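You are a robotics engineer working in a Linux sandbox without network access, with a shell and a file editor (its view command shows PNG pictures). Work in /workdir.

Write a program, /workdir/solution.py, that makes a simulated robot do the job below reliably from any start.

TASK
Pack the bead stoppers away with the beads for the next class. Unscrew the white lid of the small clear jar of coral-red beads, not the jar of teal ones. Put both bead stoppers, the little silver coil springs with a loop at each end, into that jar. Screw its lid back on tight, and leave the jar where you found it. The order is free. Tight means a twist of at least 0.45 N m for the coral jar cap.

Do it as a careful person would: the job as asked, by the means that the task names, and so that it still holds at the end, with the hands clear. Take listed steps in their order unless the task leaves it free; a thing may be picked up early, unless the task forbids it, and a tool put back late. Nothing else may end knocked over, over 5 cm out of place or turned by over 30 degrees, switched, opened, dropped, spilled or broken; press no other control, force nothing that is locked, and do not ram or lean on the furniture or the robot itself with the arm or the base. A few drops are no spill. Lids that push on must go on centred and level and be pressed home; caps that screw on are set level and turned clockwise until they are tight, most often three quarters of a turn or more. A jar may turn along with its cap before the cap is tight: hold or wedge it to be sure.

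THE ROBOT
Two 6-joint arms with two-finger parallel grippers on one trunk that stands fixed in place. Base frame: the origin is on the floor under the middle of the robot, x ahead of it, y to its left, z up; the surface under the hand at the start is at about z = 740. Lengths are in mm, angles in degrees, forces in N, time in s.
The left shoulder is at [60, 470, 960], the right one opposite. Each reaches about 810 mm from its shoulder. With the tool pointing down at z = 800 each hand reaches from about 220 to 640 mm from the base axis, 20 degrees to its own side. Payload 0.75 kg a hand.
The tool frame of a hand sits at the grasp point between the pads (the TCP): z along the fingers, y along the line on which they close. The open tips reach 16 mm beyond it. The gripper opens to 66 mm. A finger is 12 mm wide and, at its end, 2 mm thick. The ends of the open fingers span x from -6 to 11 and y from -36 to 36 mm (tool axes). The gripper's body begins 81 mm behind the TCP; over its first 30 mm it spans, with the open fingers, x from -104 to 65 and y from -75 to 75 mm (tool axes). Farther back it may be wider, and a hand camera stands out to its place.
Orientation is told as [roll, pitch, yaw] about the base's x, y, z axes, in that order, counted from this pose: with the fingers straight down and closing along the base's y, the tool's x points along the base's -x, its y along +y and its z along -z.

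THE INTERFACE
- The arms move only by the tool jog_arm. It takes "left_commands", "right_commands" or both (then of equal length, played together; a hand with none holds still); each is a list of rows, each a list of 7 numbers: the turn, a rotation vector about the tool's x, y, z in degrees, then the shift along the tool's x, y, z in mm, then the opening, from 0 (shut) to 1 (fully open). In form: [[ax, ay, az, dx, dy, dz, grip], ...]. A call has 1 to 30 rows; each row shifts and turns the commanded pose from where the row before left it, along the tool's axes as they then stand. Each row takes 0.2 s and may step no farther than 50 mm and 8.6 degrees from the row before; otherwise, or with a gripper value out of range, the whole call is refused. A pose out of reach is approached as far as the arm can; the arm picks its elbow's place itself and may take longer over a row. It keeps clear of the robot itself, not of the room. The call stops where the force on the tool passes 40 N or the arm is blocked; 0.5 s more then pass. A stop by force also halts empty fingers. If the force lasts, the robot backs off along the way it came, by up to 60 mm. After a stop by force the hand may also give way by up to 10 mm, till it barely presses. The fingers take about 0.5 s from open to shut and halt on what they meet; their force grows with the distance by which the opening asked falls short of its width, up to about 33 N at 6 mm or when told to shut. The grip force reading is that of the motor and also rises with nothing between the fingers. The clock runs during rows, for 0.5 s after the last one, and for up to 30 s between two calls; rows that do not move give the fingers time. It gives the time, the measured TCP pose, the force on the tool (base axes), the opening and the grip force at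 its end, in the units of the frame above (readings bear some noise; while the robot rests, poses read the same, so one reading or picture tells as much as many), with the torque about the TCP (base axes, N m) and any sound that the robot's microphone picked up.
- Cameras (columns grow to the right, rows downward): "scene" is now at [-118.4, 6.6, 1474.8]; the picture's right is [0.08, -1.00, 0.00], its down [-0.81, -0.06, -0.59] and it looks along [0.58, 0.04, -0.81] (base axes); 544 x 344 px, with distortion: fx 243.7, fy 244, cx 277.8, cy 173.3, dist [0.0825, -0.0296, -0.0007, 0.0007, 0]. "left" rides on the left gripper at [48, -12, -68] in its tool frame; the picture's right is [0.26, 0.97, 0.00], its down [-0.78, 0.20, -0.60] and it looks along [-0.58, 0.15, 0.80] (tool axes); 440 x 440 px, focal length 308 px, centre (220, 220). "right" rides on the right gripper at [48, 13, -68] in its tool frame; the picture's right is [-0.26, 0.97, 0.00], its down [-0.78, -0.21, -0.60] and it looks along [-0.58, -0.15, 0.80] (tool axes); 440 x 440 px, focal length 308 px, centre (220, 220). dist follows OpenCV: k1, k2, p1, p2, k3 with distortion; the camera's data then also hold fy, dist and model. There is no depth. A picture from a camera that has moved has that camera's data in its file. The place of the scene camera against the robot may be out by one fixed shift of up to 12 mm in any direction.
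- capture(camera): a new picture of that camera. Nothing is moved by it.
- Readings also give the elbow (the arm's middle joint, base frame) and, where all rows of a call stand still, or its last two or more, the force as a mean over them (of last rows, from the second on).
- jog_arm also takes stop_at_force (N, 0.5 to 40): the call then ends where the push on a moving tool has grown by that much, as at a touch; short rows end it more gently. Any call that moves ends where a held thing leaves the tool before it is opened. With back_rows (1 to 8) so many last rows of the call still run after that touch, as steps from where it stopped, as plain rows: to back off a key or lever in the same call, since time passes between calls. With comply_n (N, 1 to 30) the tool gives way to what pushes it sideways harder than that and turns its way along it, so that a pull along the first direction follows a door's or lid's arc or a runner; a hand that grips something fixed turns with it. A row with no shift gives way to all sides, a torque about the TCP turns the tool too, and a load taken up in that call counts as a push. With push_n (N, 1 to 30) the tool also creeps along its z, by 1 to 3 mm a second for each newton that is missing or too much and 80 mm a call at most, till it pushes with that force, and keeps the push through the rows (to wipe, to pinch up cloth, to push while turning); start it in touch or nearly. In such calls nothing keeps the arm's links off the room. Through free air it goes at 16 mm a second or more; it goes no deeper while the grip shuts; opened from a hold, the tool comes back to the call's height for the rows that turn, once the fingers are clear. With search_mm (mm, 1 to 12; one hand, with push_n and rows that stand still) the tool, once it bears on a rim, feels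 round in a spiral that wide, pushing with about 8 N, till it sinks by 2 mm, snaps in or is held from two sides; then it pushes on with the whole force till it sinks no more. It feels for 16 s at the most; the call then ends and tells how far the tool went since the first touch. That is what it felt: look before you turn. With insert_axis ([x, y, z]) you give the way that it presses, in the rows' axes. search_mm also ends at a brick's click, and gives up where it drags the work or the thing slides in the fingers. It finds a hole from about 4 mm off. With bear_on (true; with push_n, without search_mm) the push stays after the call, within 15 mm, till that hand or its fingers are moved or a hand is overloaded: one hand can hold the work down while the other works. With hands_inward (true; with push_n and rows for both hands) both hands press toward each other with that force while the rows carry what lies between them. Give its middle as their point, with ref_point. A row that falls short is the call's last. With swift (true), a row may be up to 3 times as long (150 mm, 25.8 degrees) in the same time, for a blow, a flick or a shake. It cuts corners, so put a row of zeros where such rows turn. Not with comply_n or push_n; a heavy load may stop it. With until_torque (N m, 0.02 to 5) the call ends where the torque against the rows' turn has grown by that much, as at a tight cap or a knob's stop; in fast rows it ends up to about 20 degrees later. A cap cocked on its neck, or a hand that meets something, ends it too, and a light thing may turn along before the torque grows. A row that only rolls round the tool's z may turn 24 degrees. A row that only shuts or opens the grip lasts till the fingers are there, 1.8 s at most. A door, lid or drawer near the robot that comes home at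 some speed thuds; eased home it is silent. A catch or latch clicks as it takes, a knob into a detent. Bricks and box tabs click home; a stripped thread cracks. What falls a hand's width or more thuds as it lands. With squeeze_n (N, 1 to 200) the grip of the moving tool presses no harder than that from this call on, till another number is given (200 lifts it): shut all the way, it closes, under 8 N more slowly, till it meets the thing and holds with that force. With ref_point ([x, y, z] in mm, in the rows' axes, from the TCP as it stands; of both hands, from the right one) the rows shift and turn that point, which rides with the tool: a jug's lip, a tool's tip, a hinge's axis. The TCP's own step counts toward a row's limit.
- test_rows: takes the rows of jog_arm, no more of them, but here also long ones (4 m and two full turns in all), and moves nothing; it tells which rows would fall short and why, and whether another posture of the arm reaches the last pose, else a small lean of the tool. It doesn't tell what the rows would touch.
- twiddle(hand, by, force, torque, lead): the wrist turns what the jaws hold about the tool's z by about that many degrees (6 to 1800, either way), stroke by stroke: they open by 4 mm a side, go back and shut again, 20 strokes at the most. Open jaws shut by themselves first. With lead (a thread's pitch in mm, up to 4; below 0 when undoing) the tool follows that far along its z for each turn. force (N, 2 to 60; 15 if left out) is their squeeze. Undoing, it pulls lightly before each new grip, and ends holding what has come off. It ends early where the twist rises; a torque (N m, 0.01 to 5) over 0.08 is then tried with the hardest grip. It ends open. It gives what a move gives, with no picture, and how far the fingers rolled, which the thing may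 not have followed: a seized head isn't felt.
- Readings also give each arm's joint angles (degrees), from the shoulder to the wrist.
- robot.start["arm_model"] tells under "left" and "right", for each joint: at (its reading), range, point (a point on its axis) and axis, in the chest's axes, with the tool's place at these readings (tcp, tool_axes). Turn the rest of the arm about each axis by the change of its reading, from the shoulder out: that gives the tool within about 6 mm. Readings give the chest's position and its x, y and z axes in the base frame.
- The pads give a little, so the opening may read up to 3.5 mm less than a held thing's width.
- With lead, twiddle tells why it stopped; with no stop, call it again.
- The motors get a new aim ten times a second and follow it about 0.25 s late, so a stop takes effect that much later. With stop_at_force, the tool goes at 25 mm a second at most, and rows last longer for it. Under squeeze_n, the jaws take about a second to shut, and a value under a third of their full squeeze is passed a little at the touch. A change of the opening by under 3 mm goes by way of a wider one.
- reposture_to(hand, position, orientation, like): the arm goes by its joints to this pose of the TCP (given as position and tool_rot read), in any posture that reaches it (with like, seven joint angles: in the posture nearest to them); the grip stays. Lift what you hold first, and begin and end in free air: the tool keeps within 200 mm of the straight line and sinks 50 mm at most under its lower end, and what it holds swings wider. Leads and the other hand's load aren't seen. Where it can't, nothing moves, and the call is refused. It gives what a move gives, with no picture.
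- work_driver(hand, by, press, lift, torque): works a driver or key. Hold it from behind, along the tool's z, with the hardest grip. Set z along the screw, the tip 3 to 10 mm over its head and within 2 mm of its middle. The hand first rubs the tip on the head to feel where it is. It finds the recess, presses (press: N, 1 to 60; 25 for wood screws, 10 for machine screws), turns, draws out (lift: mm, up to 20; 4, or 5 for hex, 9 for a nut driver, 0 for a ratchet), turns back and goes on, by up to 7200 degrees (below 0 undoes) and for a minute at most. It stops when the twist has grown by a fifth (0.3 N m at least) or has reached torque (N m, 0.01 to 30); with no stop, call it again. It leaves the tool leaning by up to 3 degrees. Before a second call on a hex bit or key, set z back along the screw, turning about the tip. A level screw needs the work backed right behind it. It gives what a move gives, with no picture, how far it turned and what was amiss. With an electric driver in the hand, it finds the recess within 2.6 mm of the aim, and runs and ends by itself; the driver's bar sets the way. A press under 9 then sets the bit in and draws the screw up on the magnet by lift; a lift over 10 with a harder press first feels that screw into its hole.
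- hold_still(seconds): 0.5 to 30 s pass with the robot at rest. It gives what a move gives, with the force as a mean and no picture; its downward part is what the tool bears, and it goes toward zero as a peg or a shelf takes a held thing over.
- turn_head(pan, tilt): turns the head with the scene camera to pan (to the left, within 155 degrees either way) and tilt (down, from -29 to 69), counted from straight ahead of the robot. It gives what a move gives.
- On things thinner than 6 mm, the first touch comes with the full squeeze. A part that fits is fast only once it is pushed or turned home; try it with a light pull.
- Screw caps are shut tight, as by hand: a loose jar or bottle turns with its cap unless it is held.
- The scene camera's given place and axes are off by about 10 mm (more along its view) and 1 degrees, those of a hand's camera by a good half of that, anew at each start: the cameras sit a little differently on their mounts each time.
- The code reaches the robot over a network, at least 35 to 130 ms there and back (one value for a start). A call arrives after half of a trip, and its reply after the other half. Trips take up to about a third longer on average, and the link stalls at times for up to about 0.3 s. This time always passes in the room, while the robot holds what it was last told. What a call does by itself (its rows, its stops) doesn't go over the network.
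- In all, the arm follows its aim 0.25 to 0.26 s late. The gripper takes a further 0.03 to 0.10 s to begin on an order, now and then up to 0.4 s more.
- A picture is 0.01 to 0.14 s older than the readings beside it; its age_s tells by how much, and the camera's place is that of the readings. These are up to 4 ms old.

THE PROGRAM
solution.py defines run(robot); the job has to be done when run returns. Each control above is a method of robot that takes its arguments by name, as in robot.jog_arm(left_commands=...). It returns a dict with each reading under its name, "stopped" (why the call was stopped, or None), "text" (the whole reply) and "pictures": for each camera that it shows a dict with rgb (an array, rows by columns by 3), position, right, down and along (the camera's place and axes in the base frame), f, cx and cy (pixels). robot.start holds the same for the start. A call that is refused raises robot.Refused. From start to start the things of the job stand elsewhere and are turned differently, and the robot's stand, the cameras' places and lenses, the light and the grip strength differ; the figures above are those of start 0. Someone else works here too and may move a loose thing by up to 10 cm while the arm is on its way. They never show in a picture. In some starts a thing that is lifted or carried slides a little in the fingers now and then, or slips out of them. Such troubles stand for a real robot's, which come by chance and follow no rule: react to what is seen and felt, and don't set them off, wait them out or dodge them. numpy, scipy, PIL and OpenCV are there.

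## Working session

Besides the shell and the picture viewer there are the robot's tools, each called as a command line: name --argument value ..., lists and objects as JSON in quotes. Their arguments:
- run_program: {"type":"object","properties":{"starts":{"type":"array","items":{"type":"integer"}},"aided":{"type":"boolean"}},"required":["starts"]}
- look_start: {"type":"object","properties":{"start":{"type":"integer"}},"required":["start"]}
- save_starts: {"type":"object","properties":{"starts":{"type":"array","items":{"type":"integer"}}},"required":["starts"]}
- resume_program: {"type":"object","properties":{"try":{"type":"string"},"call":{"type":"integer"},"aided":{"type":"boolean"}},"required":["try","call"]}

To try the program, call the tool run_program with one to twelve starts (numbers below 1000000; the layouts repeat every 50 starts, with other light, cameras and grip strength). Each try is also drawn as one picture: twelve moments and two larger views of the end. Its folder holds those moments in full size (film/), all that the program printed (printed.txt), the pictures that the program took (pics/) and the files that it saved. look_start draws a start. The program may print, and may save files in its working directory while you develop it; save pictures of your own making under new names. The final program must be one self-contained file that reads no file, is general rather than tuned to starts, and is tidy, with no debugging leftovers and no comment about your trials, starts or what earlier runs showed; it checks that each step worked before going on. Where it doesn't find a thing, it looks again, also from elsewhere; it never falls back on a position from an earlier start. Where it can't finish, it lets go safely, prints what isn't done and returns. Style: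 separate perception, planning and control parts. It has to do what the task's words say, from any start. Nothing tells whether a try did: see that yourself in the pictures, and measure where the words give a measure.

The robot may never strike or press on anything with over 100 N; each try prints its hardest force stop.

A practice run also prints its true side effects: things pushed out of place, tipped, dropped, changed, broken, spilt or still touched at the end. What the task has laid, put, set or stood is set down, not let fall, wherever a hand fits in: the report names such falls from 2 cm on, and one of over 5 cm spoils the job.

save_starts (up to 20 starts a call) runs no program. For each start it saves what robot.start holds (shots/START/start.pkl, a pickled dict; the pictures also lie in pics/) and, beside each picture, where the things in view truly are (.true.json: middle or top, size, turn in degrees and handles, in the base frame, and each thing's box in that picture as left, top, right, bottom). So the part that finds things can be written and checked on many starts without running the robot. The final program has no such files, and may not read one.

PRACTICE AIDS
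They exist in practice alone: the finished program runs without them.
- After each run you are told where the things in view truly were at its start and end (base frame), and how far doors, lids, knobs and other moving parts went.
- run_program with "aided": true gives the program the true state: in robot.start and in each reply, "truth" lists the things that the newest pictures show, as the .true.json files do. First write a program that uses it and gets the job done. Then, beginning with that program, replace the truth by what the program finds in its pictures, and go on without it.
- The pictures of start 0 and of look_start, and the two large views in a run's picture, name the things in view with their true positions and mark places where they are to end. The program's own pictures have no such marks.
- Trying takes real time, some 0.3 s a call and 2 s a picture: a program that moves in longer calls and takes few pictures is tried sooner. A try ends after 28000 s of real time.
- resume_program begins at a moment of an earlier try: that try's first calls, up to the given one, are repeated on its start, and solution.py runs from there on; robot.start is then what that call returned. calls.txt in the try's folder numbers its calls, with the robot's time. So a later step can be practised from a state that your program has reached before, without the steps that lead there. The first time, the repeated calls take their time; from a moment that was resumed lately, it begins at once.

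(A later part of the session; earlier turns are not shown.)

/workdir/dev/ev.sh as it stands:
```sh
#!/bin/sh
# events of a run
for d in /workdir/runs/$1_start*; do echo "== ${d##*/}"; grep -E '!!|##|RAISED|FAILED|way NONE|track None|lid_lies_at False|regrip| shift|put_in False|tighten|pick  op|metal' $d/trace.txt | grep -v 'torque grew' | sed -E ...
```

run_program --starts '[219,270,243,335,211,213,215,216,217,218,221,222]'

```text
start 219: the program ran to its end; ended at 323 s after 192 calls; force stops 0; side effects: none; picture: runs/064_start219/film.png
truly, at the start (base frame, mm): coral bead jar middle [350.0, -150.0, 836.0], turned -90.0 degrees; spring bead stopper middle [248.0, 125.0, 745.0], turned 0.0 degrees; spring bead stopper middle [438.0, 37.0, 745.0], turned -74.0 degrees; coral jar cap middle [350.0, -150.0, 869.0], turned -90.0 degrees; acrylic block middle [350.0, -150.0, 770.0], turned -90.0 degrees; silver band ring middle [500.0, 50.0, 742.0], turned -90.0 degrees; silver signet ring middle [500.0, 10.0, 744.0], turned -90.0 degrees; oval resin pendant middle [530.0, -170.0, 742.0], turned -90.0 degrees; repair dish middle [540.0, 160.0, 752.0], turned -90.0 degrees; round resin pendant middle [530.0, -110.0, 742.0], turned -90.0 degrees
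truly, at the end (base frame, mm): coral bead jar middle [354.0, -149.0, 836.0], turned -92.0 degrees; spring bead stopper middle [343.0, -150.0, 839.0], turned -80.0 degrees; spring bead stopper middle [355.0, -152.0, 834.0], turned -67.0 degrees; coral jar cap middle [354.0, -149.0, 869.0], turned -32.0 degrees; acrylic block middle [350.0, -150.0, 770.0], turned -90.0 degrees; oval resin pendant middle [530.0, -170.0, 742.0], turned -90.0 degrees; round resin pendant middle [530.0, -110.0, 742.0], turned -90.0 degrees; silver bangle middle [570.0, 30.0, 743.0], turned -90.0 degrees; repair dish middle [540.0, 160.0, 752.0], turned -90.0 degrees; hand mirror middle [585.0, -315.0, 746.0], turned 0.0 degrees; cleaner start key middle [664.0, 94.0, 783.0], slid to -0.0 (shut 0.0, open 2.0); bead dish middle [515.0, 310.0, 757.0], turned -90.0 degrees
truly, parts that move: bead scale tare button slides from 0 (shut) to 2 (open) mm: -0 at the start, -0 to -0 on the way, -0 at the end; cleaner start key slides from 0 (shut) to 2 (open) mm: -0 at the start, -0 to -0 on the way, -0 at the end; lamp timer key slides from 0 (shut) to 2 (open) mm: -0 at the start, -0 to -0 on the way, -0 at the end; lamp tray slides from 0 (shut) to 100 (open) mm: 0 at the start, 0 to 0 on the way, 0 at the end; turntable key slides from 0 (shut) to 2 (open) mm: -0 at the start, -0 to -0 on the way, -0 at the end; cleaner lid turns from 0 (shut) to 100 (open) degrees: -0 at the start, -0 to -0 on the way, -0 at the end; 10 dollar key slides from 0 (shut) to 2 (open) mm: -0 at the start, -0 to -0 on the way, -0 at the end; reader OK key slides from 0 (shut) to 2 (open) mm: -0 at the start, -0 to -0 on the way, -0 at the end
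Both stoppers are in the jar and its lid is tight.

start 270: the program ran to its end; ended at 331 s after 193 calls; force stops 0; side effects: none; picture: runs/064_start270/film.png
truly, at the start (base frame, mm): coral bead jar middle [400.0, -200.0, 836.0], turned -90.0 degrees; spring bead stopper middle [272.0, 18.0, 745.0], turned 107.0 degrees; spring bead stopper middle [430.0, -4.0, 745.0], turned -29.0 degrees; coral jar cap middle [400.0, -200.0, 869.0], turned -90.0 degrees; acrylic block middle [400.0, -200.0, 770.0], turned -90.0 degrees; oval resin pendant middle [580.0, -220.0, 742.0], turned -90.0 degrees; round resin pendant middle [580.0, -160.0, 742.0], turned -90.0 degrees; hand mirror middle [635.0, -365.0, 746.0], turned 0.0 degrees; silver band ring middle [550.0, 0.0, 742.0], turned -90.0 degrees; silver signet ring middle [550.0, -40.0, 744.0], turned -90.0 degrees
truly, at the end (base frame, mm): coral bead jar middle [400.0, -201.0, 836.0], turned -90.0 degrees; spring bead stopper middle [405.0, -204.0, 840.0], turned 125.0 degrees; spring bead stopper middle [390.0, -209.0, 834.0], turned -72.0 degrees; coral jar cap middle [400.0, -201.0, 869.0], turned -28.0 degrees; acrylic block middle [400.0, -200.0, 770.0], turned -90.0 degrees; oval resin pendant middle [580.0, -220.0, 742.0], turned -90.0 degrees; round resin pendant middle [580.0, -160.0, 742.0], turned -90.0 degrees; tool drawer middle [454.0, 42.0, 637.0], slid to 0.0 (shut 0.0, open 340.0); silver bangle middle [620.0, -20.0, 743.0], turned -90.0 degrees; repair dish middle [590.0, 110.0, 752.0], turned -90.0 degrees; hand mirror middle [635.0, -365.0, 746.0], turned 0.0 degrees; packing drawer middle [454.0, -487.0, 637.0], slid to 0.0 (shut 0.0, open 340.0);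 bead dish middle [565.0, 260.0, 757.0], turned -90.0 degrees
truly, parts that move: packing drawer slides from 0 (shut) to 340 (open) mm: 0 at the start, 0 to 0 on the way, 0 at the end; tool drawer slides from 0 (shut) to 340 (open) mm: 0 at the start, 0 to 0 on the way, 0 at the end; cleaner start key slides from 0 (shut) to 2 (open) mm: -0 at the start, -0 to -0 on the way, -0 at the end; bead scale tare button slides from 0 (shut) to 2 (open) mm: -0 at the start, -0 to -0 on the way, -0 at the end; lamp timer key slides from 0 (shut) to 2 (open) mm: -0 at the start, -0 to -0 on the way, -0 at the end; lamp tray slides from 0 (shut) to 100 (open) mm: 0 at the start, 0 to 0 on the way, 0 at the end; turntable key slides from 0 (shut) to 2 (open) mm: -0 at the start, -0 to -0 on the way, -0 at the end; turntable plate turns from 0 (shut) to 360 (open) degrees: -0 at the start, -0 to -0 on the way, -0 at the end
Both stoppers are in the jar and its lid is tight.

start 243: the program ran to its end; ended at 300 s after 170 calls; force stops 0; side effects: none; picture: runs/064_start243/film.png
truly, at the start (base frame, mm): coral bead jar middle [350.0, -200.0, 836.0], turned -90.0 degrees; spring bead stopper middle [239.0, 15.0, 745.0], turned 23.0 degrees; spring bead stopper middle [396.0, 98.0, 745.0], turned 12.0 degrees; coral jar cap middle [350.0, -200.0, 869.0], turned -90.0 degrees; acrylic block middle [350.0, -200.0, 770.0], turned -90.0 degrees; silver band ring middle [500.0, 0.0, 742.0], turned -90.0 degrees; silver signet ring middle [500.0, -40.0, 744.0], turned -90.0 degrees; repair dish middle [540.0, 110.0, 752.0], turned -90.0 degrees; silver bangle middle [570.0, -20.0, 743.0], turned -90.0 degrees; bead dish middle [515.0, 260.0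, 757.0], turned -90.0 degrees; round resin pendant middle [530.0, -160.0, 742.0], turned -90.0 degrees
truly, at the end (base frame, mm): coral bead jar middle [350.0, -199.0, 836.0], turned -92.0 degrees; spring bead stopper middle [355.0, -188.0, 837.0], turned 151.0 degrees; spring bead stopper middle [348.0, -203.0, 834.0], turned -63.0 degrees; coral jar cap middle [350.0, -199.0, 869.0], turned -19.0 degrees; acrylic block middle [350.0, -200.0, 770.0], turned -90.0 degrees; round resin pendant middle [530.0, -160.0, 742.0], turned -90.0 degrees; oval resin pendant middle [530.0, -220.0, 742.0], turned -90.0 degrees; silver bangle middle [570.0, -20.0, 743.0], turned -90.0 degrees; repair dish middle [540.0, 110.0, 752.0], turned -90.0 degrees; hand mirror middle [585.0, -365.0, 746.0], turned 0.0 degrees; bead dish middle [515.0, 260.0, 757.0], turned -90.0 degrees
truly, parts that move: cleaner start key slides from 0 (shut) to 2 (open) mm: -0 at the start, -0 to -0 on the way, -0 at the end; lamp timer key slides from 0 (shut) to 2 (open) mm: -0 at the start, -0 to -0 on the way, -0 at the end; lamp tray slides from 0 (shut) to 100 (open) mm: 0 at the start, 0 to 0 on the way, 0 at the end; turntable key slides from 0 (shut) to 2 (open) mm: -0 at the start, -0 to -0 on the way, -0 at the end; turntable plate turns from 0 (shut) to 360 (open) degrees: -0 at the start, -0 to -0 on the way, -0 at the end; bead scale tare button slides from 0 (shut) to 2 (open) mm: -0 at the start, -0 to -0 on the way, -0 at the end
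Both stoppers are in the jar and its lid is tight.

start 335: the program ran to its end; ended at 341 s after 198 calls; force stops 0; side effects: none; picture: runs/064_start335/film.png
truly, at the start (base frame, mm): coral bead jar middle [400.0, -200.0, 836.0], turned -90.0 degrees; spring bead stopper middle [364.0, 71.0, 745.0], turned 128.0 degrees; spring bead stopper middle [457.0, -26.0, 745.0], turned 41.0 degrees; coral jar cap middle [400.0, -200.0, 869.0], turned -90.0 degrees; acrylic block middle [400.0, -200.0, 770.0], turned -90.0 degrees; silver band ring middle [550.0, 0.0, 742.0], turned -90.0 degrees; silver signet ring middle [550.0, -40.0, 744.0], turned -90.0 degrees; repair dish middle [590.0, 110.0, 752.0], turned -90.0 degrees; oval resin pendant middle [580.0, -220.0, 742.0], turned -90.0 degrees
truly, at the end (base frame, mm): coral bead jar middle [397.0, -202.0, 836.0], turned -91.0 degrees; spring bead stopper middle [408.0, -200.0, 837.0], turned 106.0 degrees; spring bead stopper middle [396.0, -206.0, 834.0], turned 100.0 degrees; coral jar cap middle [397.0, -202.0, 869.0], turned -29.0 degrees; acrylic block middle [400.0, -200.0, 770.0], turned -90.0 degrees; silver signet ring middle [550.0, -40.0, 744.0], turned -90.0 degrees; silver band ring middle [550.0, 0.0, 742.0], turned -90.0 degrees; oval resin pendant middle [580.0, -220.0, 742.0], turned -90.0 degrees; round resin pendant middle [580.0, -160.0, 742.0], turned -90.0 degrees; tool drawer middle [454.0, 42.0, 637.0], slid to 0.0 (shut 0.0, open 340.0); silver bangle middle [620.0, -20.0, 743.0], turned -90.0 degrees; repair dish middle [590.0, 110.0, 752.0], turned -90.0 degrees; hand mirror middle [635.0, -365.0, 746.0], turned 0.0 degrees; cleaner start key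 middle [714.0, 44.0, 783.0], slid to -0.0 (shut 0.0, open 2.0); packing drawer middle [454.0, -487.0, 637.0], slid to 0.0 (shut 0.0, open 340.0); bead dish middle [565.0, 260.0, 757.0], turned -90.0 degrees
truly, parts that move: tool drawer slides from 0 (shut) to 340 (open) mm: 0 at the start, 0 to 0 on the way, 0 at the end; cleaner start key slides from 0 (shut) to 2 (open) mm: -0 at the start, -0 to -0 on the way, -0 at the end; packing drawer slides from 0 (shut) to 340 (open) mm: 0 at the start, 0 to 0 on the way, 0 at the end; lamp timer key slides from 0 (shut) to 2 (open) mm: -0 at the start, -0 to -0 on the way, -0 at the end; lamp tray slides from 0 (shut) to 100 (open) mm: 0 at the start, 0 to 0 on the way, 0 at the end; bead scale tare button slides from 0 (shut) to 2 (open) mm: -0 at the start, -0 to -0 on the way, -0 at the end; turntable key slides from 0 (shut) to 2 (open) mm: -0 at the start, -0 to -0 on the way, -0 at the end; 10 dollar key slides from 0 (shut) to 2 (open) mm: -0 at the start, -0 to -0 on the way, -0 at the end
Both stoppers are in the jar and its lid is tight.

start 211: the program ran to its end; ended at 314 s after 188 calls; force stops 0; side effects: none; picture: runs/064_start211/film.png
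truly, at the start (base frame, mm): coral bead jar middle [400.0, -150.0, 836.0], turned -90.0 degrees; spring bead stopper middle [275.0, 61.0, 745.0], turned -76.0 degrees; spring bead stopper middle [439.0, 105.0, 745.0], turned -30.0 degrees; coral jar cap middle [400.0, -150.0, 869.0], turned -90.0 degrees; acrylic block middle [400.0, -150.0, 770.0], turned -90.0 degrees; oval resin pendant middle [580.0, -170.0, 742.0], turned -90.0 degrees; silver band ring middle [550.0, 50.0, 742.0], turned -90.0 degrees; round resin pendant middle [580.0, -110.0, 742.0], turned -90.0 degrees; silver signet ring middle [550.0, 10.0, 744.0], turned -90.0 degrees; hand mirror middle [635.0, -315.0, 746.0], turned 0.0 degrees; repair dish middle [590.0, 160.0, 752.0], turned -90.0 degrees
truly, at the end (base frame, mm): coral bead jar middle [399.0, -150.0, 836.0], turned -90.0 degrees; spring bead stopper middle [389.0, -151.0, 842.0], turned -71.0 degrees; spring bead stopper middle [397.0, -154.0, 834.0], turned -62.0 degrees; coral jar cap middle [399.0, -150.0, 869.0], turned -29.0 degrees; acrylic block middle [400.0, -150.0, 770.0], turned -90.0 degrees; oval resin pendant middle [580.0, -170.0, 742.0], turned -90.0 degrees; round resin pendant middle [580.0, -110.0, 742.0], turned -90.0 degrees; tool drawer middle [454.0, 92.0, 637.0], slid to 0.0 (shut 0.0, open 340.0); silver bangle middle [620.0, 30.0, 743.0], turned -90.0 degrees; repair dish middle [590.0, 160.0, 752.0], turned -90.0 degrees; hand mirror middle [635.0, -315.0, 746.0], turned 0.0 degrees; packing drawer middle [454.0, -437.0, 637.0], slid to 0.0 (shut 0.0, open 340.0); bead dish middle [565.0, 310.0, 757.0], turned -90.0 degrees
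truly, parts that move: packing drawer slides from 0 (shut) to 340 (open) mm: 0 at the start, 0 to 0 on the way, 0 at the end; tool drawer slides from 0 (shut) to 340 (open) mm: 0 at the start, 0 to 0 on the way, 0 at the end; bead scale tare button slides from 0 (shut) to 2 (open) mm: -0 at the start, -0 to -0 on the way, -0 at the end; lamp timer key slides from 0 (shut) to 2 (open) mm: -0 at the start, -0 to -0 on the way, -0 at the end; lamp tray slides from 0 (shut) to 100 (open) mm: 0 at the start, 0 to 0 on the way, 0 at the end; cleaner start key slides from 0 (shut) to 2 (open) mm: -0 at the start, -0 to -0 on the way, -0 at the end; turntable key slides from 0 (shut) to 2 (open) mm: -0 at the start, -0 to -0 on the way, -0 at the end; turntable plate turns from 0 (shut) to 360 (open) degrees: -0 at the start, -0 to -0 on the way, -0 at the end
Both stoppers are in the jar and its lid is tight.

start 213: the program ran to its end; ended at 315 s after 190 calls; force stops 0; side effects: none; picture: runs/064_start213/film.png
truly, at the start (base frame, mm): coral bead jar middle [350.0, -100.0, 836.0], turned -90.0 degrees; spring bead stopper middle [301.0, 216.0, 745.0], turned -14.0 degrees; spring bead stopper middle [390.0, 143.0, 745.0], turned 115.0 degrees; coral jar cap middle [350.0, -100.0, 869.0], turned -90.0 degrees; acrylic block middle [350.0, -100.0, 770.0], turned -90.0 degrees; silver band ring middle [500.0, 100.0, 742.0], turned -90.0 degrees; repair dish middle [540.0, 210.0, 752.0], turned -90.0 degrees; oval resin pendant middle [530.0, -120.0, 742.0], turned -90.0 degrees; round resin pendant middle [530.0, -60.0, 742.0], turned -90.0 degrees
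truly, at the end (base frame, mm): coral bead jar middle [352.0, -98.0, 836.0], turned -90.0 degrees; spring bead stopper middle [349.0, -103.0, 834.0], turned -66.0 degrees; spring bead stopper middle [362.0, -94.0, 837.0], turned 112.0 degrees; coral jar cap middle [352.0, -98.0, 869.0], turned -27.0 degrees; acrylic block middle [350.0, -100.0, 770.0], turned -90.0 degrees; round resin pendant middle [530.0, -60.0, 742.0], turned -90.0 degrees; oval resin pendant middle [530.0, -120.0, 742.0], turned -90.0 degrees; silver bangle middle [570.0, 80.0, 743.0], turned -90.0 degrees; repair dish middle [540.0, 210.0, 752.0], turned -90.0 degrees; hand mirror middle [585.0, -265.0, 746.0], turned 0.0 degrees; bead dish middle [515.0, 360.0, 757.0], turned -90.0 degrees
truly, parts that move: turntable key slides from 0 (shut) to 2 (open) mm: -0 at the start, -0 to -0 on the way, -0 at the end; lamp timer key slides from 0 (shut) to 2 (open) mm: -0 at the start, -0 to -0 on the way, -0 at the end; bead scale tare button slides from 0 (shut) to 2 (open) mm: -0 at the start, -0 to -0 on the way, -0 at the end; lamp tray slides from 0 (shut) to 100 (open) mm: 0 at the start, 0 to 0 on the way, 0 at the end; cleaner start key slides from 0 (shut) to 2 (open) mm: -0 at the start, -0 to -0 on the way, -0 at the end; turntable plate turns from 0 (shut) to 360 (open) degrees: -0 at the start, -0 to -0 on the way, -0 at the end; 10 dollar key slides from 0 (shut) to 2 (open) mm: -0 at the start, -0 to -0 on the way, -0 at the end; 25 dollar key slides from 0 (shut) to 2 (open) mm: -0 at the start, -0 to -0 on the way, -0 at the end
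Both stoppers are in the jar and its lid is tight.

start 215: the program ran to its end; ended at 304 s after 172 calls; force stops 0; side effects: none; picture: runs/064_start215/film.png
truly, at the start (base frame, mm): coral bead jar middle [400.0, -100.0, 836.0], turned -90.0 degrees; spring bead stopper middle [351.0, 234.0, 745.0], turned -6.0 degrees; spring bead stopper middle [421.0, 141.0, 745.0], turned 39.0 degrees; coral jar cap middle [400.0, -100.0, 869.0], turned -90.0 degrees; acrylic block middle [400.0, -100.0, 770.0], turned -90.0 degrees; silver band ring middle [550.0, 100.0, 742.0], turned -90.0 degrees; silver signet ring middle [550.0, 60.0, 744.0], turned -90.0 degrees; repair dish middle [590.0, 210.0, 752.0], turned -90.0 degrees; round resin pendant middle [580.0, -60.0, 742.0], turned -90.0 degrees; oval resin pendant middle [580.0, -120.0, 742.0], turned -90.0 degrees; bead dish middle [565.0, 360.0, 757.0], turned -90.0 degrees; tool drawer middle [454.0, 142.0, 637.0], slid to 0.0 (shut 0.0, open 340.0)
truly, at the end (base frame, mm): coral bead jar middle [397.0, -100.0, 836.0], turned -84.0 degrees; spring bead stopper middle [403.0, -94.0, 837.0], turned -39.0 degrees; spring bead stopper middle [396.0, -105.0, 834.0], turned -59.0 degrees; coral jar cap middle [397.0, -100.0, 869.0], turned -9.0 degrees; acrylic block middle [400.0, -100.0, 770.0], turned -90.0 degrees; oval resin pendant middle [580.0, -120.0, 742.0], turned -90.0 degrees; round resin pendant middle [580.0, -60.0, 742.0], turned -90.0 degrees; tool drawer middle [454.0, 142.0, 637.0], slid to 0.0 (shut 0.0, open 340.0); silver bangle middle [620.0, 80.0, 743.0], turned -90.0 degrees; repair dish middle [590.0, 210.0, 752.0], turned -90.0 degrees; hand mirror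 middle [635.0, -265.0, 746.0], turned 0.0 degrees; bead dish middle [565.0, 360.0, 757.0], turned -90.0 degrees; packing drawer middle [454.0, -387.0, 637.0], slid to 0.0 (shut 0.0, open 340.0)
truly, parts that move: tool drawer slides from 0 (shut) to 340 (open) mm: 0 at the start, 0 to 0 on the way, 0 at the end; packing drawer slides from 0 (shut) to 340 (open) mm: 0 at the start, 0 to 0 on the way, 0 at the end; turntable key slides from 0 (shut) to 2 (open) mm: -0 at the start, -0 to -0 on the way, -0 at the end; bead scale tare button slides from 0 (shut) to 2 (open) mm: -0 at the start, -0 to -0 on the way, -0 at the end; 10 dollar key slides from 0 (shut) to 2 (open) mm: -0 at the start, -0 to -0 on the way, -0 at the end; cleaner start key slides from 0 (shut) to 2 (open) mm: -0 at the start, -0 to -0 on the way, -0 at the end; lamp timer key slides from 0 (shut) to 2 (open) mm: -0 at the start, -0 to -0 on the way, -0 at the end; lamp tray slides from 0 (shut) to 100 (open) mm: 0 at the start, 0 to 0 on the way, 0 at the end
Both stoppers are in the jar and its lid is tight.

start 216: the program ran to its end; ended at 422 s after 246 calls; force stops 0; side effects: none; picture: runs/064_start216/film.png
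truly, at the start (base frame, mm): coral bead jar middle [450.0, -200.0, 836.0], turned -90.0 degrees; spring bead stopper middle [453.0, 12.0, 745.0], turned -72.0 degrees; spring bead stopper middle [504.0, 85.0, 745.0], turned -5.0 degrees; coral jar cap middle [450.0, -200.0, 869.0], turned -90.0 degrees; acrylic block middle [450.0, -200.0, 770.0], turned -90.0 degrees; oval resin pendant middle [630.0, -220.0, 742.0], turned -90.0 degrees; round resin pendant middle [630.0, -160.0, 742.0], turned -90.0 degrees; silver band ring middle [600.0, 0.0, 742.0], turned -90.0 degrees; silver signet ring middle [600.0, -40.0, 744.0], turned -90.0 degrees
truly, at the end (base frame, mm): coral bead jar middle [451.0, -200.0, 836.0], turned -88.0 degrees; spring bead stopper middle [456.0, -193.0, 839.0], turned -34.0 degrees; spring bead stopper middle [453.0, -205.0, 839.0], turned -48.0 degrees; coral jar cap middle [451.0, -200.0, 869.0], turned -26.0 degrees; acrylic block middle [450.0, -199.0, 770.0], turned -90.0 degrees; silver signet ring middle [600.0, -40.0, 744.0], turned -90.0 degrees; oval resin pendant middle [630.0, -220.0, 742.0], turned -90.0 degrees; round resin pendant middle [630.0, -160.0, 742.0], turned -90.0 degrees; silver band ring middle [600.0, 0.0, 742.0], turned -90.0 degrees; tool drawer middle [504.0, 42.0, 637.0], slid to 0.0 (shut 0.0, open 340.0); silver bangle middle [670.0, -20.0, 743.0], turned -90.0 degrees; repair dish middle [640.0, 110.0, 752.0], turned -90.0 degrees; hand mirror middle [685.0, -365.0, 746.0], turned 0.0 degrees; cleaner start key middle [764.0, 44.0, 783.0], slid to -0.0 (shut 0.0, open 2.0); lamp timer key middle [860.0, -210.0, 826.0], slid to -0.0 (shut 0.0, open 2.0); packing drawer middle [504.0, -487.0,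 637.0], slid to 0.0 (shut 0.0, open 340.0)
truly, parts that move: packing drawer slides from 0 (shut) to 340 (open) mm: 0 at the start, 0 to 0 on the way, 0 at the end; 10 dollar key slides from 0 (shut) to 2 (open) mm: -0 at the start, -0 to -0 on the way, -0 at the end; 25 dollar key slides from 0 (shut) to 2 (open) mm: -0 at the start, -0 to -0 on the way, -0 at the end; tool drawer slides from 0 (shut) to 340 (open) mm: 0 at the start, 0 to 0 on the way, 0 at the end; lamp timer key slides from 0 (shut) to 2 (open) mm: -0 at the start, -0 to -0 on the way, -0 at the end; cleaner start key slides from 0 (shut) to 2 (open) mm: -0 at the start, -0 to -0 on the way, -0 at the end; lamp tray slides from 0 (shut) to 100 (open) mm: 0 at the start, 0 to 0 on the way, 0 at the end; turntable key slides from 0 (shut) to 2 (open) mm: -0 at the start, -0 to -0 on the way, -0 at the end
Both stoppers are in the jar and its lid is tight.

start 217: the program ran to its end; ended at 320 s after 185 calls; force stops 0; side effects: none; picture: runs/064_start217/film.png
truly, at the start (base frame, mm): coral bead jar middle [400.0, -150.0, 836.0], turned -90.0 degrees; spring bead stopper middle [445.0, 188.0, 745.0], turned -15.0 degrees; spring bead stopper middle [464.0, 147.0, 745.0], turned -179.0 degrees; coral jar cap middle [400.0, -150.0, 869.0], turned -90.0 degrees; acrylic block middle [400.0, -150.0, 770.0], turned -90.0 degrees; silver band ring middle [550.0, 50.0, 742.0], turned -90.0 degrees; silver signet ring middle [550.0, 10.0, 744.0], turned -90.0 degrees; oval resin pendant middle [580.0, -170.0, 742.0], turned -90.0 degrees; round resin pendant middle [580.0, -110.0, 742.0], turned -90.0 degrees; repair dish middle [590.0, 160.0, 752.0], turned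 -90.0 degrees
truly, at the end (base frame, mm): coral bead jar middle [399.0, -150.0, 836.0], turned -88.0 degrees; spring bead stopper middle [390.0, -156.0, 835.0], turned -62.0 degrees; spring bead stopper middle [400.0, -153.0, 835.0], turned 122.0 degrees; coral jar cap middle [399.0, -150.0, 869.0], turned -27.0 degrees; acrylic block middle [400.0, -150.0, 770.0], turned -90.0 degrees; silver signet ring middle [550.0, 10.0, 744.0], turned -90.0 degrees; oval resin pendant middle [580.0, -170.0, 742.0], turned -90.0 degrees; round resin pendant middle [580.0, -110.0, 742.0], turned -90.0 degrees; tool drawer middle [454.0, 92.0, 637.0], slid to 0.0 (shut 0.0, open 340.0); silver bangle middle [620.0, 30.0, 743.0], turned -90.0 degrees; repair dish middle [590.0, 160.0, 752.0], turned -90.0 degrees; hand mirror middle [635.0, -315.0, 746.0], turned 0.0 degrees; packing drawer middle [454.0, -437.0, 637.0], slid to 0.0 (shut 0.0, open 340.0); bead dish middle [565.0, 310.0, 757.0], turned -90.0 degrees
truly, parts that move: bead scale tare button slides from 0 (shut) to 2 (open) mm: -0 at the start, -0 to -0 on the way, -0 at the end; 10 dollar key slides from 0 (shut) to 2 (open) mm: -0 at the start, -0 to -0 on the way, -0 at the end; packing drawer slides from 0 (shut) to 340 (open) mm: 0 at the start, 0 to 0 on the way, 0 at the end; tool drawer slides from 0 (shut) to 340 (open) mm: 0 at the start, 0 to 0 on the way, 0 at the end; lamp timer key slides from 0 (shut) to 2 (open) mm: -0 at the start, -0 to -0 on the way, -0 at the end; lamp tray slides from 0 (shut) to 100 (open) mm: 0 at the start, 0 to 0 on the way, 0 at the end; cleaner start key slides from 0 (shut) to 2 (open) mm: -0 at the start, -0 to -0 on the way, -0 at the end; turntable key slides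 from 0 (shut) to 2 (open) mm: -0 at the start, -0 to -0 on the way, -0 at the end
Both stoppers are in the jar and its lid is tight.

start 218: the program ran to its end; ended at 317 s after 197 calls; force stops 0; side effects: none; picture: runs/064_start218/film.png
truly, at the start (base frame, mm): coral bead jar middle [450.0, -100.0, 836.0], turned -90.0 degrees; spring bead stopper middle [432.0, 74.0, 745.0], turned -162.0 degrees; spring bead stopper middle [499.0, 181.0, 745.0], turned -104.0 degrees; coral jar cap middle [450.0, -100.0, 869.0], turned -90.0 degrees; acrylic block middle [450.0, -100.0, 770.0], turned -90.0 degrees; silver signet ring middle [600.0, 60.0, 744.0], turned -90.0 degrees; silver band ring middle [600.0, 100.0, 742.0], turned -90.0 degrees
truly, at the end (base frame, mm): coral bead jar middle [449.0, -99.0, 836.0], turned -84.0 degrees; spring bead stopper middle [455.0, -95.0, 841.0], turned 113.0 degrees; spring bead stopper middle [451.0, -102.0, 834.0], turned -52.0 degrees; coral jar cap middle [449.0, -99.0, 869.0], turned -19.0 degrees; acrylic block middle [450.0, -100.0, 770.0], turned -90.0 degrees; silver signet ring middle [600.0, 60.0, 744.0], turned -90.0 degrees; oval resin pendant middle [630.0, -120.0, 742.0], turned -90.0 degrees; round resin pendant middle [630.0, -60.0, 742.0], turned -90.0 degrees; tool drawer middle [504.0, 142.0, 637.0], slid to 0.0 (shut 0.0, open 340.0); silver bangle middle [670.0, 80.0, 743.0], turned -90.0 degrees; repair dish middle [640.0, 210.0, 752.0], turned -90.0 degrees; hand mirror middle [685.0, -265.0, 746.0], turned 0.0 degrees
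truly, parts that move: tool drawer slides from 0 (shut) to 340 (open) mm: 0 at the start, 0 to 0 on the way, 0 at the end; bead scale tare button slides from 0 (shut) to 2 (open) mm: -0 at the start, -0 to -0 on the way, -0 at the end; packing drawer slides from 0 (shut) to 340 (open) mm: 0 at the start, 0 to 0 on the way, 0 at the end; lamp timer key slides from 0 (shut) to 2 (open) mm: -0 at the start, -0 to -0 on the way, -0 at the end; lamp tray slides from 0 (shut) to 100 (open) mm: 0 at the start, 0 to 0 on the way, 0 at the end; cleaner start key slides from 0 (shut) to 2 (open) mm: -0 at the start, -0 to -0 on the way, -0 at the end; turntable plate turns from 0 (shut) to 360 (open) degrees: -0 at the start, -0 to -0 on the way, -0 at the end; turntable key slides from 0 (shut) to 2 (open) mm: -0 at the start, -0 to -0 on the way, -0 at the end
Both stoppers are in the jar and its lid is tight.

start 221: the program ran to its end; ended at 307 s after 177 calls; force stops 0; side effects: none; picture: runs/064_start221/film.png
truly, at the start (base frame, mm): coral bead jar middle [400.0, -100.0, 836.0], turned -90.0 degrees; spring bead stopper middle [385.0, 136.0, 745.0], turned -152.0 degrees; spring bead stopper middle [427.0, 201.0, 745.0], turned -99.0 degrees; coral jar cap middle [400.0, -100.0, 869.0], turned -90.0 degrees; acrylic block middle [400.0, -100.0, 770.0], turned -90.0 degrees; silver band ring middle [550.0, 100.0, 742.0], turned -90.0 degrees; silver signet ring middle [550.0, 60.0, 744.0], turned -90.0 degrees; repair dish middle [590.0, 210.0, 752.0], turned -90.0 degrees; silver bangle middle [620.0, 80.0, 743.0], turned -90.0 degrees; oval resin pendant middle [580.0, -120.0, 742.0], turned -90.0 degrees; tool drawer middle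 [454.0, 142.0, 637.0], slid to 0.0 (shut 0.0, open 340.0); bead dish middle [565.0, 360.0, 757.0], turned -90.0 degrees
truly, at the end (base frame, mm): coral bead jar middle [401.0, -102.0, 836.0], turned -85.0 degrees; spring bead stopper middle [411.0, -98.0, 836.0], turned 117.0 degrees; spring bead stopper middle [398.0, -106.0, 834.0], turned -63.0 degrees; coral jar cap middle [401.0, -102.0, 869.0], turned -31.0 degrees; acrylic block middle [400.0, -100.0, 770.0], turned -90.0 degrees; oval resin pendant middle [580.0, -120.0, 742.0], turned -90.0 degrees; round resin pendant middle [580.0, -60.0, 742.0], turned -90.0 degrees; tool drawer middle [454.0, 142.0, 637.0], slid to 0.0 (shut 0.0, open 340.0); silver bangle middle [620.0, 80.0, 743.0], turned -90.0 degrees; repair dish middle [590.0, 210.0, 752.0], turned -90.0 degrees; hand mirror middle [635.0, -265.0, 746.0], turned 0.0 degrees; cleaner start key middle [714.0, 144.0, 783.0], slid to -0.0 (shut 0.0, open 2.0); packing drawer middle [454.0, -387.0, 637.0], slid to 0.0 (shut 0.0, open 340.0); bead dish middle [565.0, 360.0, 757.0], turned -90.0 degrees
truly, parts that move: tool drawer slides from 0 (shut) to 340 (open) mm: 0 at the start, 0 to 0 on the way, 0 at the end; bead scale tare button slides from 0 (shut) to 2 (open) mm: -0 at the start, -0 to -0 on the way, -0 at the end; 10 dollar key slides from 0 (shut) to 2 (open) mm: -0 at the start, -0 to -0 on the way, -0 at the end; packing drawer slides from 0 (shut) to 340 (open) mm: 0 at the start, 0 to 0 on the way, 0 at the end; lamp timer key slides from 0 (shut) to 2 (open) mm: -0 at the start, -0 to -0 on the way, -0 at the end; lamp tray slides from 0 (shut) to 100 (open) mm: 0 at the start, 0 to 0 on the way, 0 at the end; cleaner start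 key slides from 0 (shut) to 2 (open) mm: -0 at the start, -0 to -0 on the way, -0 at the end; turntable key slides from 0 (shut) to 2 (open) mm: -0 at the start, -0 to -0 on the way, -0 at the end
Both stoppers are in the jar and its lid is tight.

start 222: the program ran to its end; ended at 299 s after 178 calls; force stops 0; side effects: none; picture: runs/064_start222/film.png
truly, at the start (base frame, mm): coral bead jar middle [400.0, -150.0, 836.0], turned -90.0 degrees; spring bead stopper middle [307.0, 143.0, 745.0], turned -41.0 degrees; spring bead stopper middle [426.0, 81.0, 745.0], turned 135.0 degrees; coral jar cap middle [400.0, -150.0, 869.0], turned -90.0 degrees; acrylic block middle [400.0, -150.0, 770.0], turned -90.0 degrees; oval resin pendant middle [580.0, -170.0, 742.0], turned -90.0 degrees; round resin pendant middle [580.0, -110.0, 742.0], turned -90.0 degrees; silver signet ring middle [550.0, 10.0, 744.0], turned -90.0 degrees; silver band ring middle [550.0, 50.0, 742.0], turned -90.0 degrees
truly, at the end (base frame, mm): coral bead jar middle [399.0, -149.0, 836.0], turned -90.0 degrees; spring bead stopper middle [388.0, -158.0, 835.0], turned -73.0 degrees; spring bead stopper middle [398.0, -153.0, 833.0], turned 96.0 degrees; coral jar cap middle [399.0, -149.0, 869.0], turned -30.0 degrees; acrylic block middle [400.0, -150.0, 770.0], turned -90.0 degrees; oval resin pendant middle [580.0, -170.0, 742.0], turned -90.0 degrees; round resin pendant middle [580.0, -110.0, 742.0], turned -90.0 degrees; tool drawer middle [454.0, 92.0, 637.0], slid to 0.0 (shut 0.0, open 340.0); silver bangle middle [620.0, 30.0, 743.0], turned -90.0 degrees; repair dish middle [590.0, 160.0, 752.0], turned -90.0 degrees; hand mirror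 middle [635.0, -315.0, 746.0], turned 0.0 degrees; packing drawer middle [454.0, -437.0, 637.0], slid to 0.0 (shut 0.0, open 340.0); bead dish middle [565.0, 310.0, 757.0], turned -90.0 degrees
truly, parts that move: packing drawer slides from 0 (shut) to 340 (open) mm: 0 at the start, 0 to 0 on the way, 0 at the end; turntable key slides from 0 (shut) to 2 (open) mm: -0 at the start, -0 to -0 on the way, -0 at the end; tool drawer slides from 0 (shut) to 340 (open) mm: 0 at the start, 0 to 0 on the way, 0 at the end; cleaner start key slides from 0 (shut) to 2 (open) mm: -0 at the start, -0 to -0 on the way, -0 at the end; bead scale tare button slides from 0 (shut) to 2 (open) mm: -0 at the start, -0 to -0 on the way, -0 at the end; lamp timer key slides from 0 (shut) to 2 (open) mm: -0 at the start, -0 to -0 on the way, -0 at the end; lamp tray slides from 0 (shut) to 100 (open) mm: 0 at the start, 0 to 0 on the way, 0 at the end
Both stoppers are in the jar and its lid is tight.
```

```bash
cd /workdir; sh dev/ev.sh 064 150; ./build.sh src/50_task.py; cp solution.py final_v14.py; rm -rf src_v14; cp -r src src_v14; md5sum solution.py
```

```text
== 064_start211
292 tighten 0.32 v37  
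301 tighten 0.78 v38  
metal 213 171
== 064_start213
   track None None v25
173 pick  v25  
294 tighten 0.35 v41  
302 tighten 0.76 v42  
metal 236 220
== 064_start215
   ## left opening 53.0 -> 52.1 at 76.8 pos [372.5, -105.1, 840.1]
   ## left opening 15.1 -> 14.2 at 131.9 pos [423.0, 133.8, 755.8]
   low way NONE [421.3 134.9 804.2]
   ## right opening 58.9 -> 55.6 at 239.8 pos [394.5, -97.4, 904.8]
256 lid_lies_at False v36  
   !! right 264.8 stopped in row 3 (right hand): it sank and bears again, or is held from two sides; the com F[3.5, 4.6, 2.6] T[-0.04, 0.14, -0.02] q[
282 tighten 0.30 v38  
291 tighten 0.77 v39  
metal 229 265
== 064_start216
52 shift  v6  
   ## left opening 52.7 -> 51.6 at 129.0 pos [446.4, -170.3, 839.8]
   track None None v22
164 pick  v22  
   ## left opening 14.8 -> 14.2 at 193.3 pos [465.5, 135.0, 757.3]
   ## left opening 15.1 -> 14.2 at 263.3 pos [450.6, 4.7, 760.2]
334 lid_lies_at False v41  
370 tighten 0.34 v43  
380 tighten 0.77 v44  
415 shift  v47  
metal 253 194
== 064_start217
298 tighten 0.46 v41  
307 tighten 0.77 v42  
metal 197 185
== 064_start218
   ## left opening 53.1 -> 52.1 at 85.0 pos [466.7, -73.5, 840.4]
   ## right opening 58.9 -> 57.1 at 93.4 pos [571.6, -314.3, 909.2]
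   l settle<1.4 n4 miss[-2.2  1.4 -2.4] q[46.7 72.5] FAILED
   ## left opening 14.9 -> 14.2 at 137.6 pos [497.2, 180.5, 758.3]
   ## left opening 14.4 -> 13.6 at 205.3 pos [431.4, 74.5, 785.7]
   ## left opening 13.6 -> 8.3 at 211.4 pos [401.7, -48.3, 922.7]
   r settle<0.9 n6 miss[-2.2 -0.4 -2.3] q[41.2 59.8] FAILED
295 tighten 0.34 v38  
304 tighten 0.79 v39  
metal 166 182
== 064_start219
   ## left opening 15.1 -> 14.4 at 137.6 pos [439.3, 38.2, 761.7]
300 tighten 0.31 v42  
310 tighten 0.77 v43  
metal 226 215
== 064_start221
   ## left opening 53.0 -> 52.0 at 83.6 pos [394.0, -92.4, 833.6]
   track None None v18
116 pick  v18  
   ## left opening 15.1 -> 14.2 at 147.1 pos [420.9, 283.0, 756.2]
   ## left opening 15.0 -> 14.2 at 208.6 pos [383.0, 137.6, 756.2]
284 tighten 0.32 v38  
295 tighten 0.78 v39  
metal 211 169
== 064_start222
   ## left opening 15.0 -> 14.3 at 137.5 pos [428.5, 79.9, 755.9]
276 tighten 0.34 v35  
286 tighten 0.76 v36  
metal 216 187
== 064_start243
   ## left opening 15.2 -> 14.4 at 131.6 pos [400.6, 97.7, 755.0]
   ## left opening 15.1 -> 14.4 at 189.6 pos [240.9, 16.7, 755.5]
   ## right opening 58.9 -> 56.9 at 232.5 pos [348.1, -197.5, 903.5]
272 tighten 0.36 v37  
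286 tighten 0.80 v38  
metal 231 230
== 064_start270
   ## left opening 14.9 -> 14.1 at 144.8 pos [277.6, 23.1, 754.5]
   track None None v24
191 pick  v24  
   ## left opening 14.9 -> 14.2 at 219.0 pos [386.7, -20.1, 755.2]
302 tighten 0.42 v37  
316 tighten 0.77 v38  
   !! right 317.7 right hand out of reach, approached as far as the arm can F[7.1, 5.8, 2.3] T[-0.19, 0.34, -0.01] q[ 38.9  22.1  95.3  -2.2  63.2 108
metal 266 277
== 064_start335
   track None None v19
   ## left opening 15.2 -> 14.2 at 151.4 pos [409.0, 16.7, 761.0]
297 tighten 0.31 v40  
305 tighten 0.80 v41  
332 shift  v44  
metal 260 182
1887 solution.py
fa7e68a6d053ed85c4fce26d81adc3e6  solution.py
```

View /workdir/runs/064_start216/film.png

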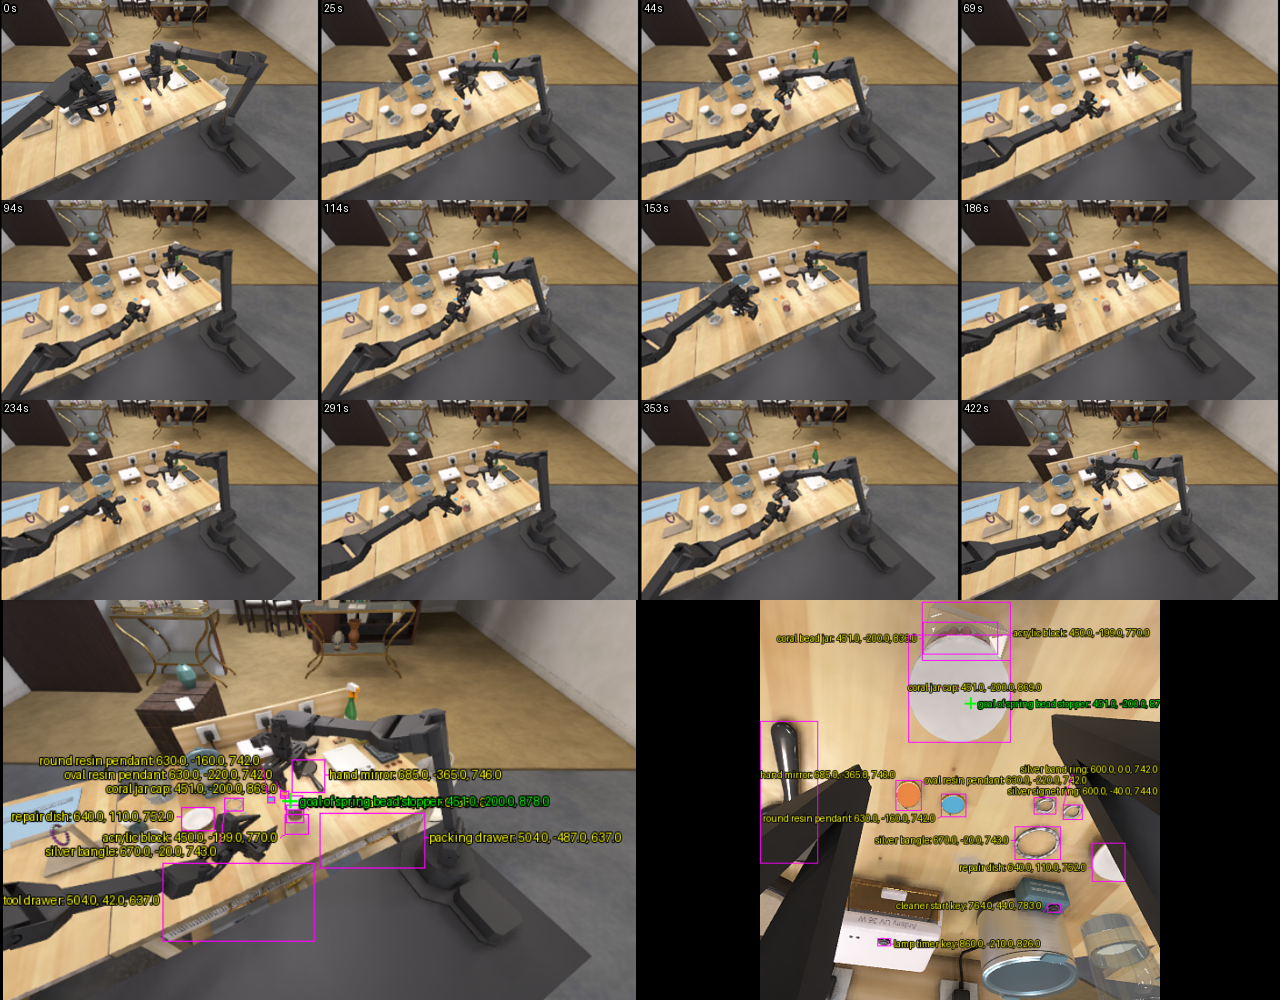

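```bash
cd /workdir; for s in 213 215; do echo == $s; grep -vE 'settle|twist' runs/064_start$s/trace.txt | sed -n 18,62p | cut -c1-170; done
```

```text
== 213
70 see_lid lid[ 352.5 -103.4  868. ] ax[0.8 0.7] s0.96 op 52.4/65.9 v15  
73 grip_lid lid[ 352.5 -103.4  868. ] ax[0.8 0.7] s0.96 op 52.4/59.2 v15  
73 take_hold  op 52.4/59.2 v15  
85 lid_over_seat lid[357.4 -94.9 888.7] ax[-0.1 -0.1] s0.00 lid[358.  -94.4 888.8] ax[-0.2 -0.3] s0.87 op 52.0/59.2 v16  
85 unscrew  op 52.0/59.2 v16  
92 check_lid_held  op 52.3/59.2 v16  
92 carry_lid_aside  op 52.3/59.2 v16  
97 open  op 66.1/59.2 v16  
103 inspect  [ 344.  -102.9  816.5] op 66.1/59.2 v17 drift[1.2 0.8 0. ] 
106 note st[290.5 205.9 744.6] h345 r15 s0.155 st[381.3 138.1 744.6] h292 r105 s0.090 op 66.1/59.2 v18  
106 centre_in [ 353.7 -102.6  868. ] op 66.1/59.2 v18  
   track st[294.9 209.  752. ] h347 r15 s0.206 [-0.   4.  66.1] v19
   track st[295.3 209.9 751.9] h347 r15 s0.219 [ 2.6  0.4 38.1] v20
   track st[296.  210.  750.5] h347 r15 s0.202 [ 2.3  0.7 26.6] v21
130 pinch st[296.  210.  750.5] h347 r15 s0.202 op 14.5/59.2 v21  
133 pick mid[ 1.4 -0.  11.4] op 14.5/59.2 v21  
133 try_for mid[ 1.4 -0.  11.4] op 14.5/59.2 v21  
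133 fetch mid[ 1.4 -0.  11.4] op 14.5/59.2 v21  
    reposture left 133.1 -> 133.9 moved [-0.  -0.   0.   0.1 -0.1 -0.2]
   low way 18 rows clearance 35 [294.2 207.7 805.3]
140 inspect  [ 343.6 -103.   816.5] op 14.5/59.2 v22 drift[0.8 0.7 0. ] 
152 put_in True op 21.2/59.2 v22  
159 inspect  [ 343.9 -102.7  816.5] op 65.7/59.2 v23 drift[1.1 0.9 0. ] 
159 metal 236.64 op 65.7/59.2 v23  
162 note st[384.5 136.7 744.6] h292 r195 s0.128 op 65.7/59.2 v24  
162 centre_in [ 353.5 -102.5  868. ] op 65.7/59.2 v24  
   track None None v25
170 pinch  op 65.7/59.2 v25  
173 pick  op 65.7/59.2 v25  
173 try_for  op 65.7/59.2 v25  
175 note  op 65.7/59.2 v26  
179 note st[321.9  63.3 744.6] h101 r15 s0.127 op 65.7/59.2 v27  
179 centre_in [ 342.8 -105.5  868. ] op 65.7/59.2 v27  
   track st[325.3  67.8 753.8] h103 r15 s0.165 [ 5.   4.5 62. ] v28
   track st[326.3  68.7 754.1] h103 r15 s0.162 [ 3.1  0.7 37.5] v29
   track st[326.5  68.9 752.8] h103 r15 s0.145 [ 3.1  0.1 26.5] v30
204 pinch st[326.5  68.9 752.8] h103 r15 s0.145 op 14.6/59.2 v30  
207 pick mid[ 5.6  0.  11.4] op 14.6/59.2 v30  
207 try_for mid[ 5.6  0.  11.4] op 14.6/59.2 v30  
207 fetch mid[ 5.6  0.  11.4] op 14.6/59.2 v30  
    reposture left 207.3 -> 208.0 moved [-0.  -0.   0.   0.2 -0.1 -0.1]
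   low way 7 rows clearance 36 [328.7  63.6 805.1]
216 inspect  [ 343.9 -103.1  816.5] op 14.6/59.2 v31 drift[1.1 0.6 0. ] 
227 put_in True op 21.4/59.2 v31  
233 inspect  [ 344.1 -103.   816.5] op 65.9/59.2 v32 drift[1.2 0.7 0. ] 
== 215
65 see_lid lid[397.1 -96.8 868.9] ax[1.5 1.2] s0.96 op 53.0/65.9 v15  
67 grip_lid lid[397.1 -96.8 868.9] ax[1.5 1.2] s0.96 op 53.0/58.9 v15  
67 take_hold  op 53.0/58.9 v15  
   ## left opening 53.0 -> 52.1 at 76.8 pos [372.5, -105.1, 840.1]
79 lid_over_seat lid[ 377.4 -113.8  888.9] ax[0.3 0.2] s0.00 lid[ 378.  -111.9  890. ] ax[0.5 0.3] s0.88 op 52.1/58.9 v16  
79 unscrew  op 52.1/58.9 v16  
86 check_lid_held  op 52.2/58.9 v16  
86 carry_lid_aside  op 52.2/58.9 v16  
91 open  op 65.8/58.9 v16  
96 inspect  [ 392.8 -108.1  816.5] op 65.8/58.9 v17 drift[-2.5  0.5  0. ] 
100 note st[418.3 137.4 744.6] h38 r15 s0.145 st[351.8 231.4 744.6] h168 r195 s0.126 op 65.8/58.9 v18  
100 centre_in [394.6 -96.3 868.9] op 65.8/58.9 v18  
   track st[420.5 133.3 751.5] h35 r15 s0.155 [ 3.1 -5.5 64.3] v19
   track st[420.9 132.9 749.2] h35 r15 s0.146 [ 3.   1.  39.5] v20
   track st[420.7 132.4 748.4] h35 r15 s0.144 [ 3.2 -0.6 25.7] v21
   ## left opening 15.1 -> 14.2 at 131.9 pos [423.0, 133.8, 755.8]
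132 pinch st[420.7 132.4 748.4] h35 r15 s0.144 op 14.2/58.9 v21  
136 pick mid[ 2.7 -0.  11.4] op 14.1/58.9 v21  
136 try_for mid[ 2.7 -0.  11.4] op 14.1/58.9 v21  
136 fetch mid[ 2.7 -0.  11.4] op 14.1/58.9 v21  
    reposture left 135.5 -> 136.2 moved [-0.  -0.   0.2  0.1  0.1 -0. ]
   low way NONE [421.3 134.9 804.2]
143 inspect  [ 393.1 -108.8  816.5] op 14.1/58.9 v22 drift[-2.1 -0.2  0. ] 
154 put_in True op 21.6/58.9 v22  
164 inspect  [ 393.1 -108.4  816.5] op 65.6/58.9 v23 drift[-2.1  0.2  0. ] 
164 metal 229.38 op 65.6/58.9 v23  
167 note st[352.2 230.6 744.6] h348 r15 s0.118 op 65.6/58.9 v24  
167 centre_in [394.9 -96.7 868.9] op 65.6/58.9 v24  
   track st[348.2 227.  753.2] h348 r15 s0.186 [ 7.3 -3.7 64.9] v25
   track st[347.8 225.7 751.1] h349 r15 s0.171 [ 2.2 -1.7 39. ] v26
   track st[347.9 224.7 749.4] h347 r15 s0.171 [ 1.4 -0.  27.1] v27
194 pinch st[347.9 224.7 749.4] h347 r15 s0.171 op 14.6/58.9 v27  
197 pick mid[ 2.6 -0.  11.4] op 14.6/58.9 v27  
197 try_for mid[ 2.6 -0.  11.4] op 14.6/58.9 v27  
197 fetch mid[ 2.6 -0.  11.4] op 14.6/58.9 v27  
    reposture left 197.3 -> 198.1 moved [-0.  -0.   0.   0.1 -0.  -0.1]
   low way 14 rows clearance 32 [350.2 224.7 804.5]
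204 inspect  [ 392.7 -108.2  816.5] op 14.6/58.9 v28 drift[-2.5  0.4  0. ] 
215 put_in True op 21.2/58.9 v28  
223 inspect  [ 392.8 -108.5  816.5] op 65.7/58.9 v29 drift[-2.4  0.1  0. ] 
223 metal 265.69 op 65.7/58.9 v29  
223 pack False op 65.7/58.9 v29  
224 inspect  [ 392.6 -108.6  816.5] op 65.7/58.9 v30 drift[-2.7  0.   0. ] 
233 centre_by_beads [ 375.  -112.8  875.6] op 65.7/58.9 v31  
237 clasp  op 51.8/58.9 v31  
```

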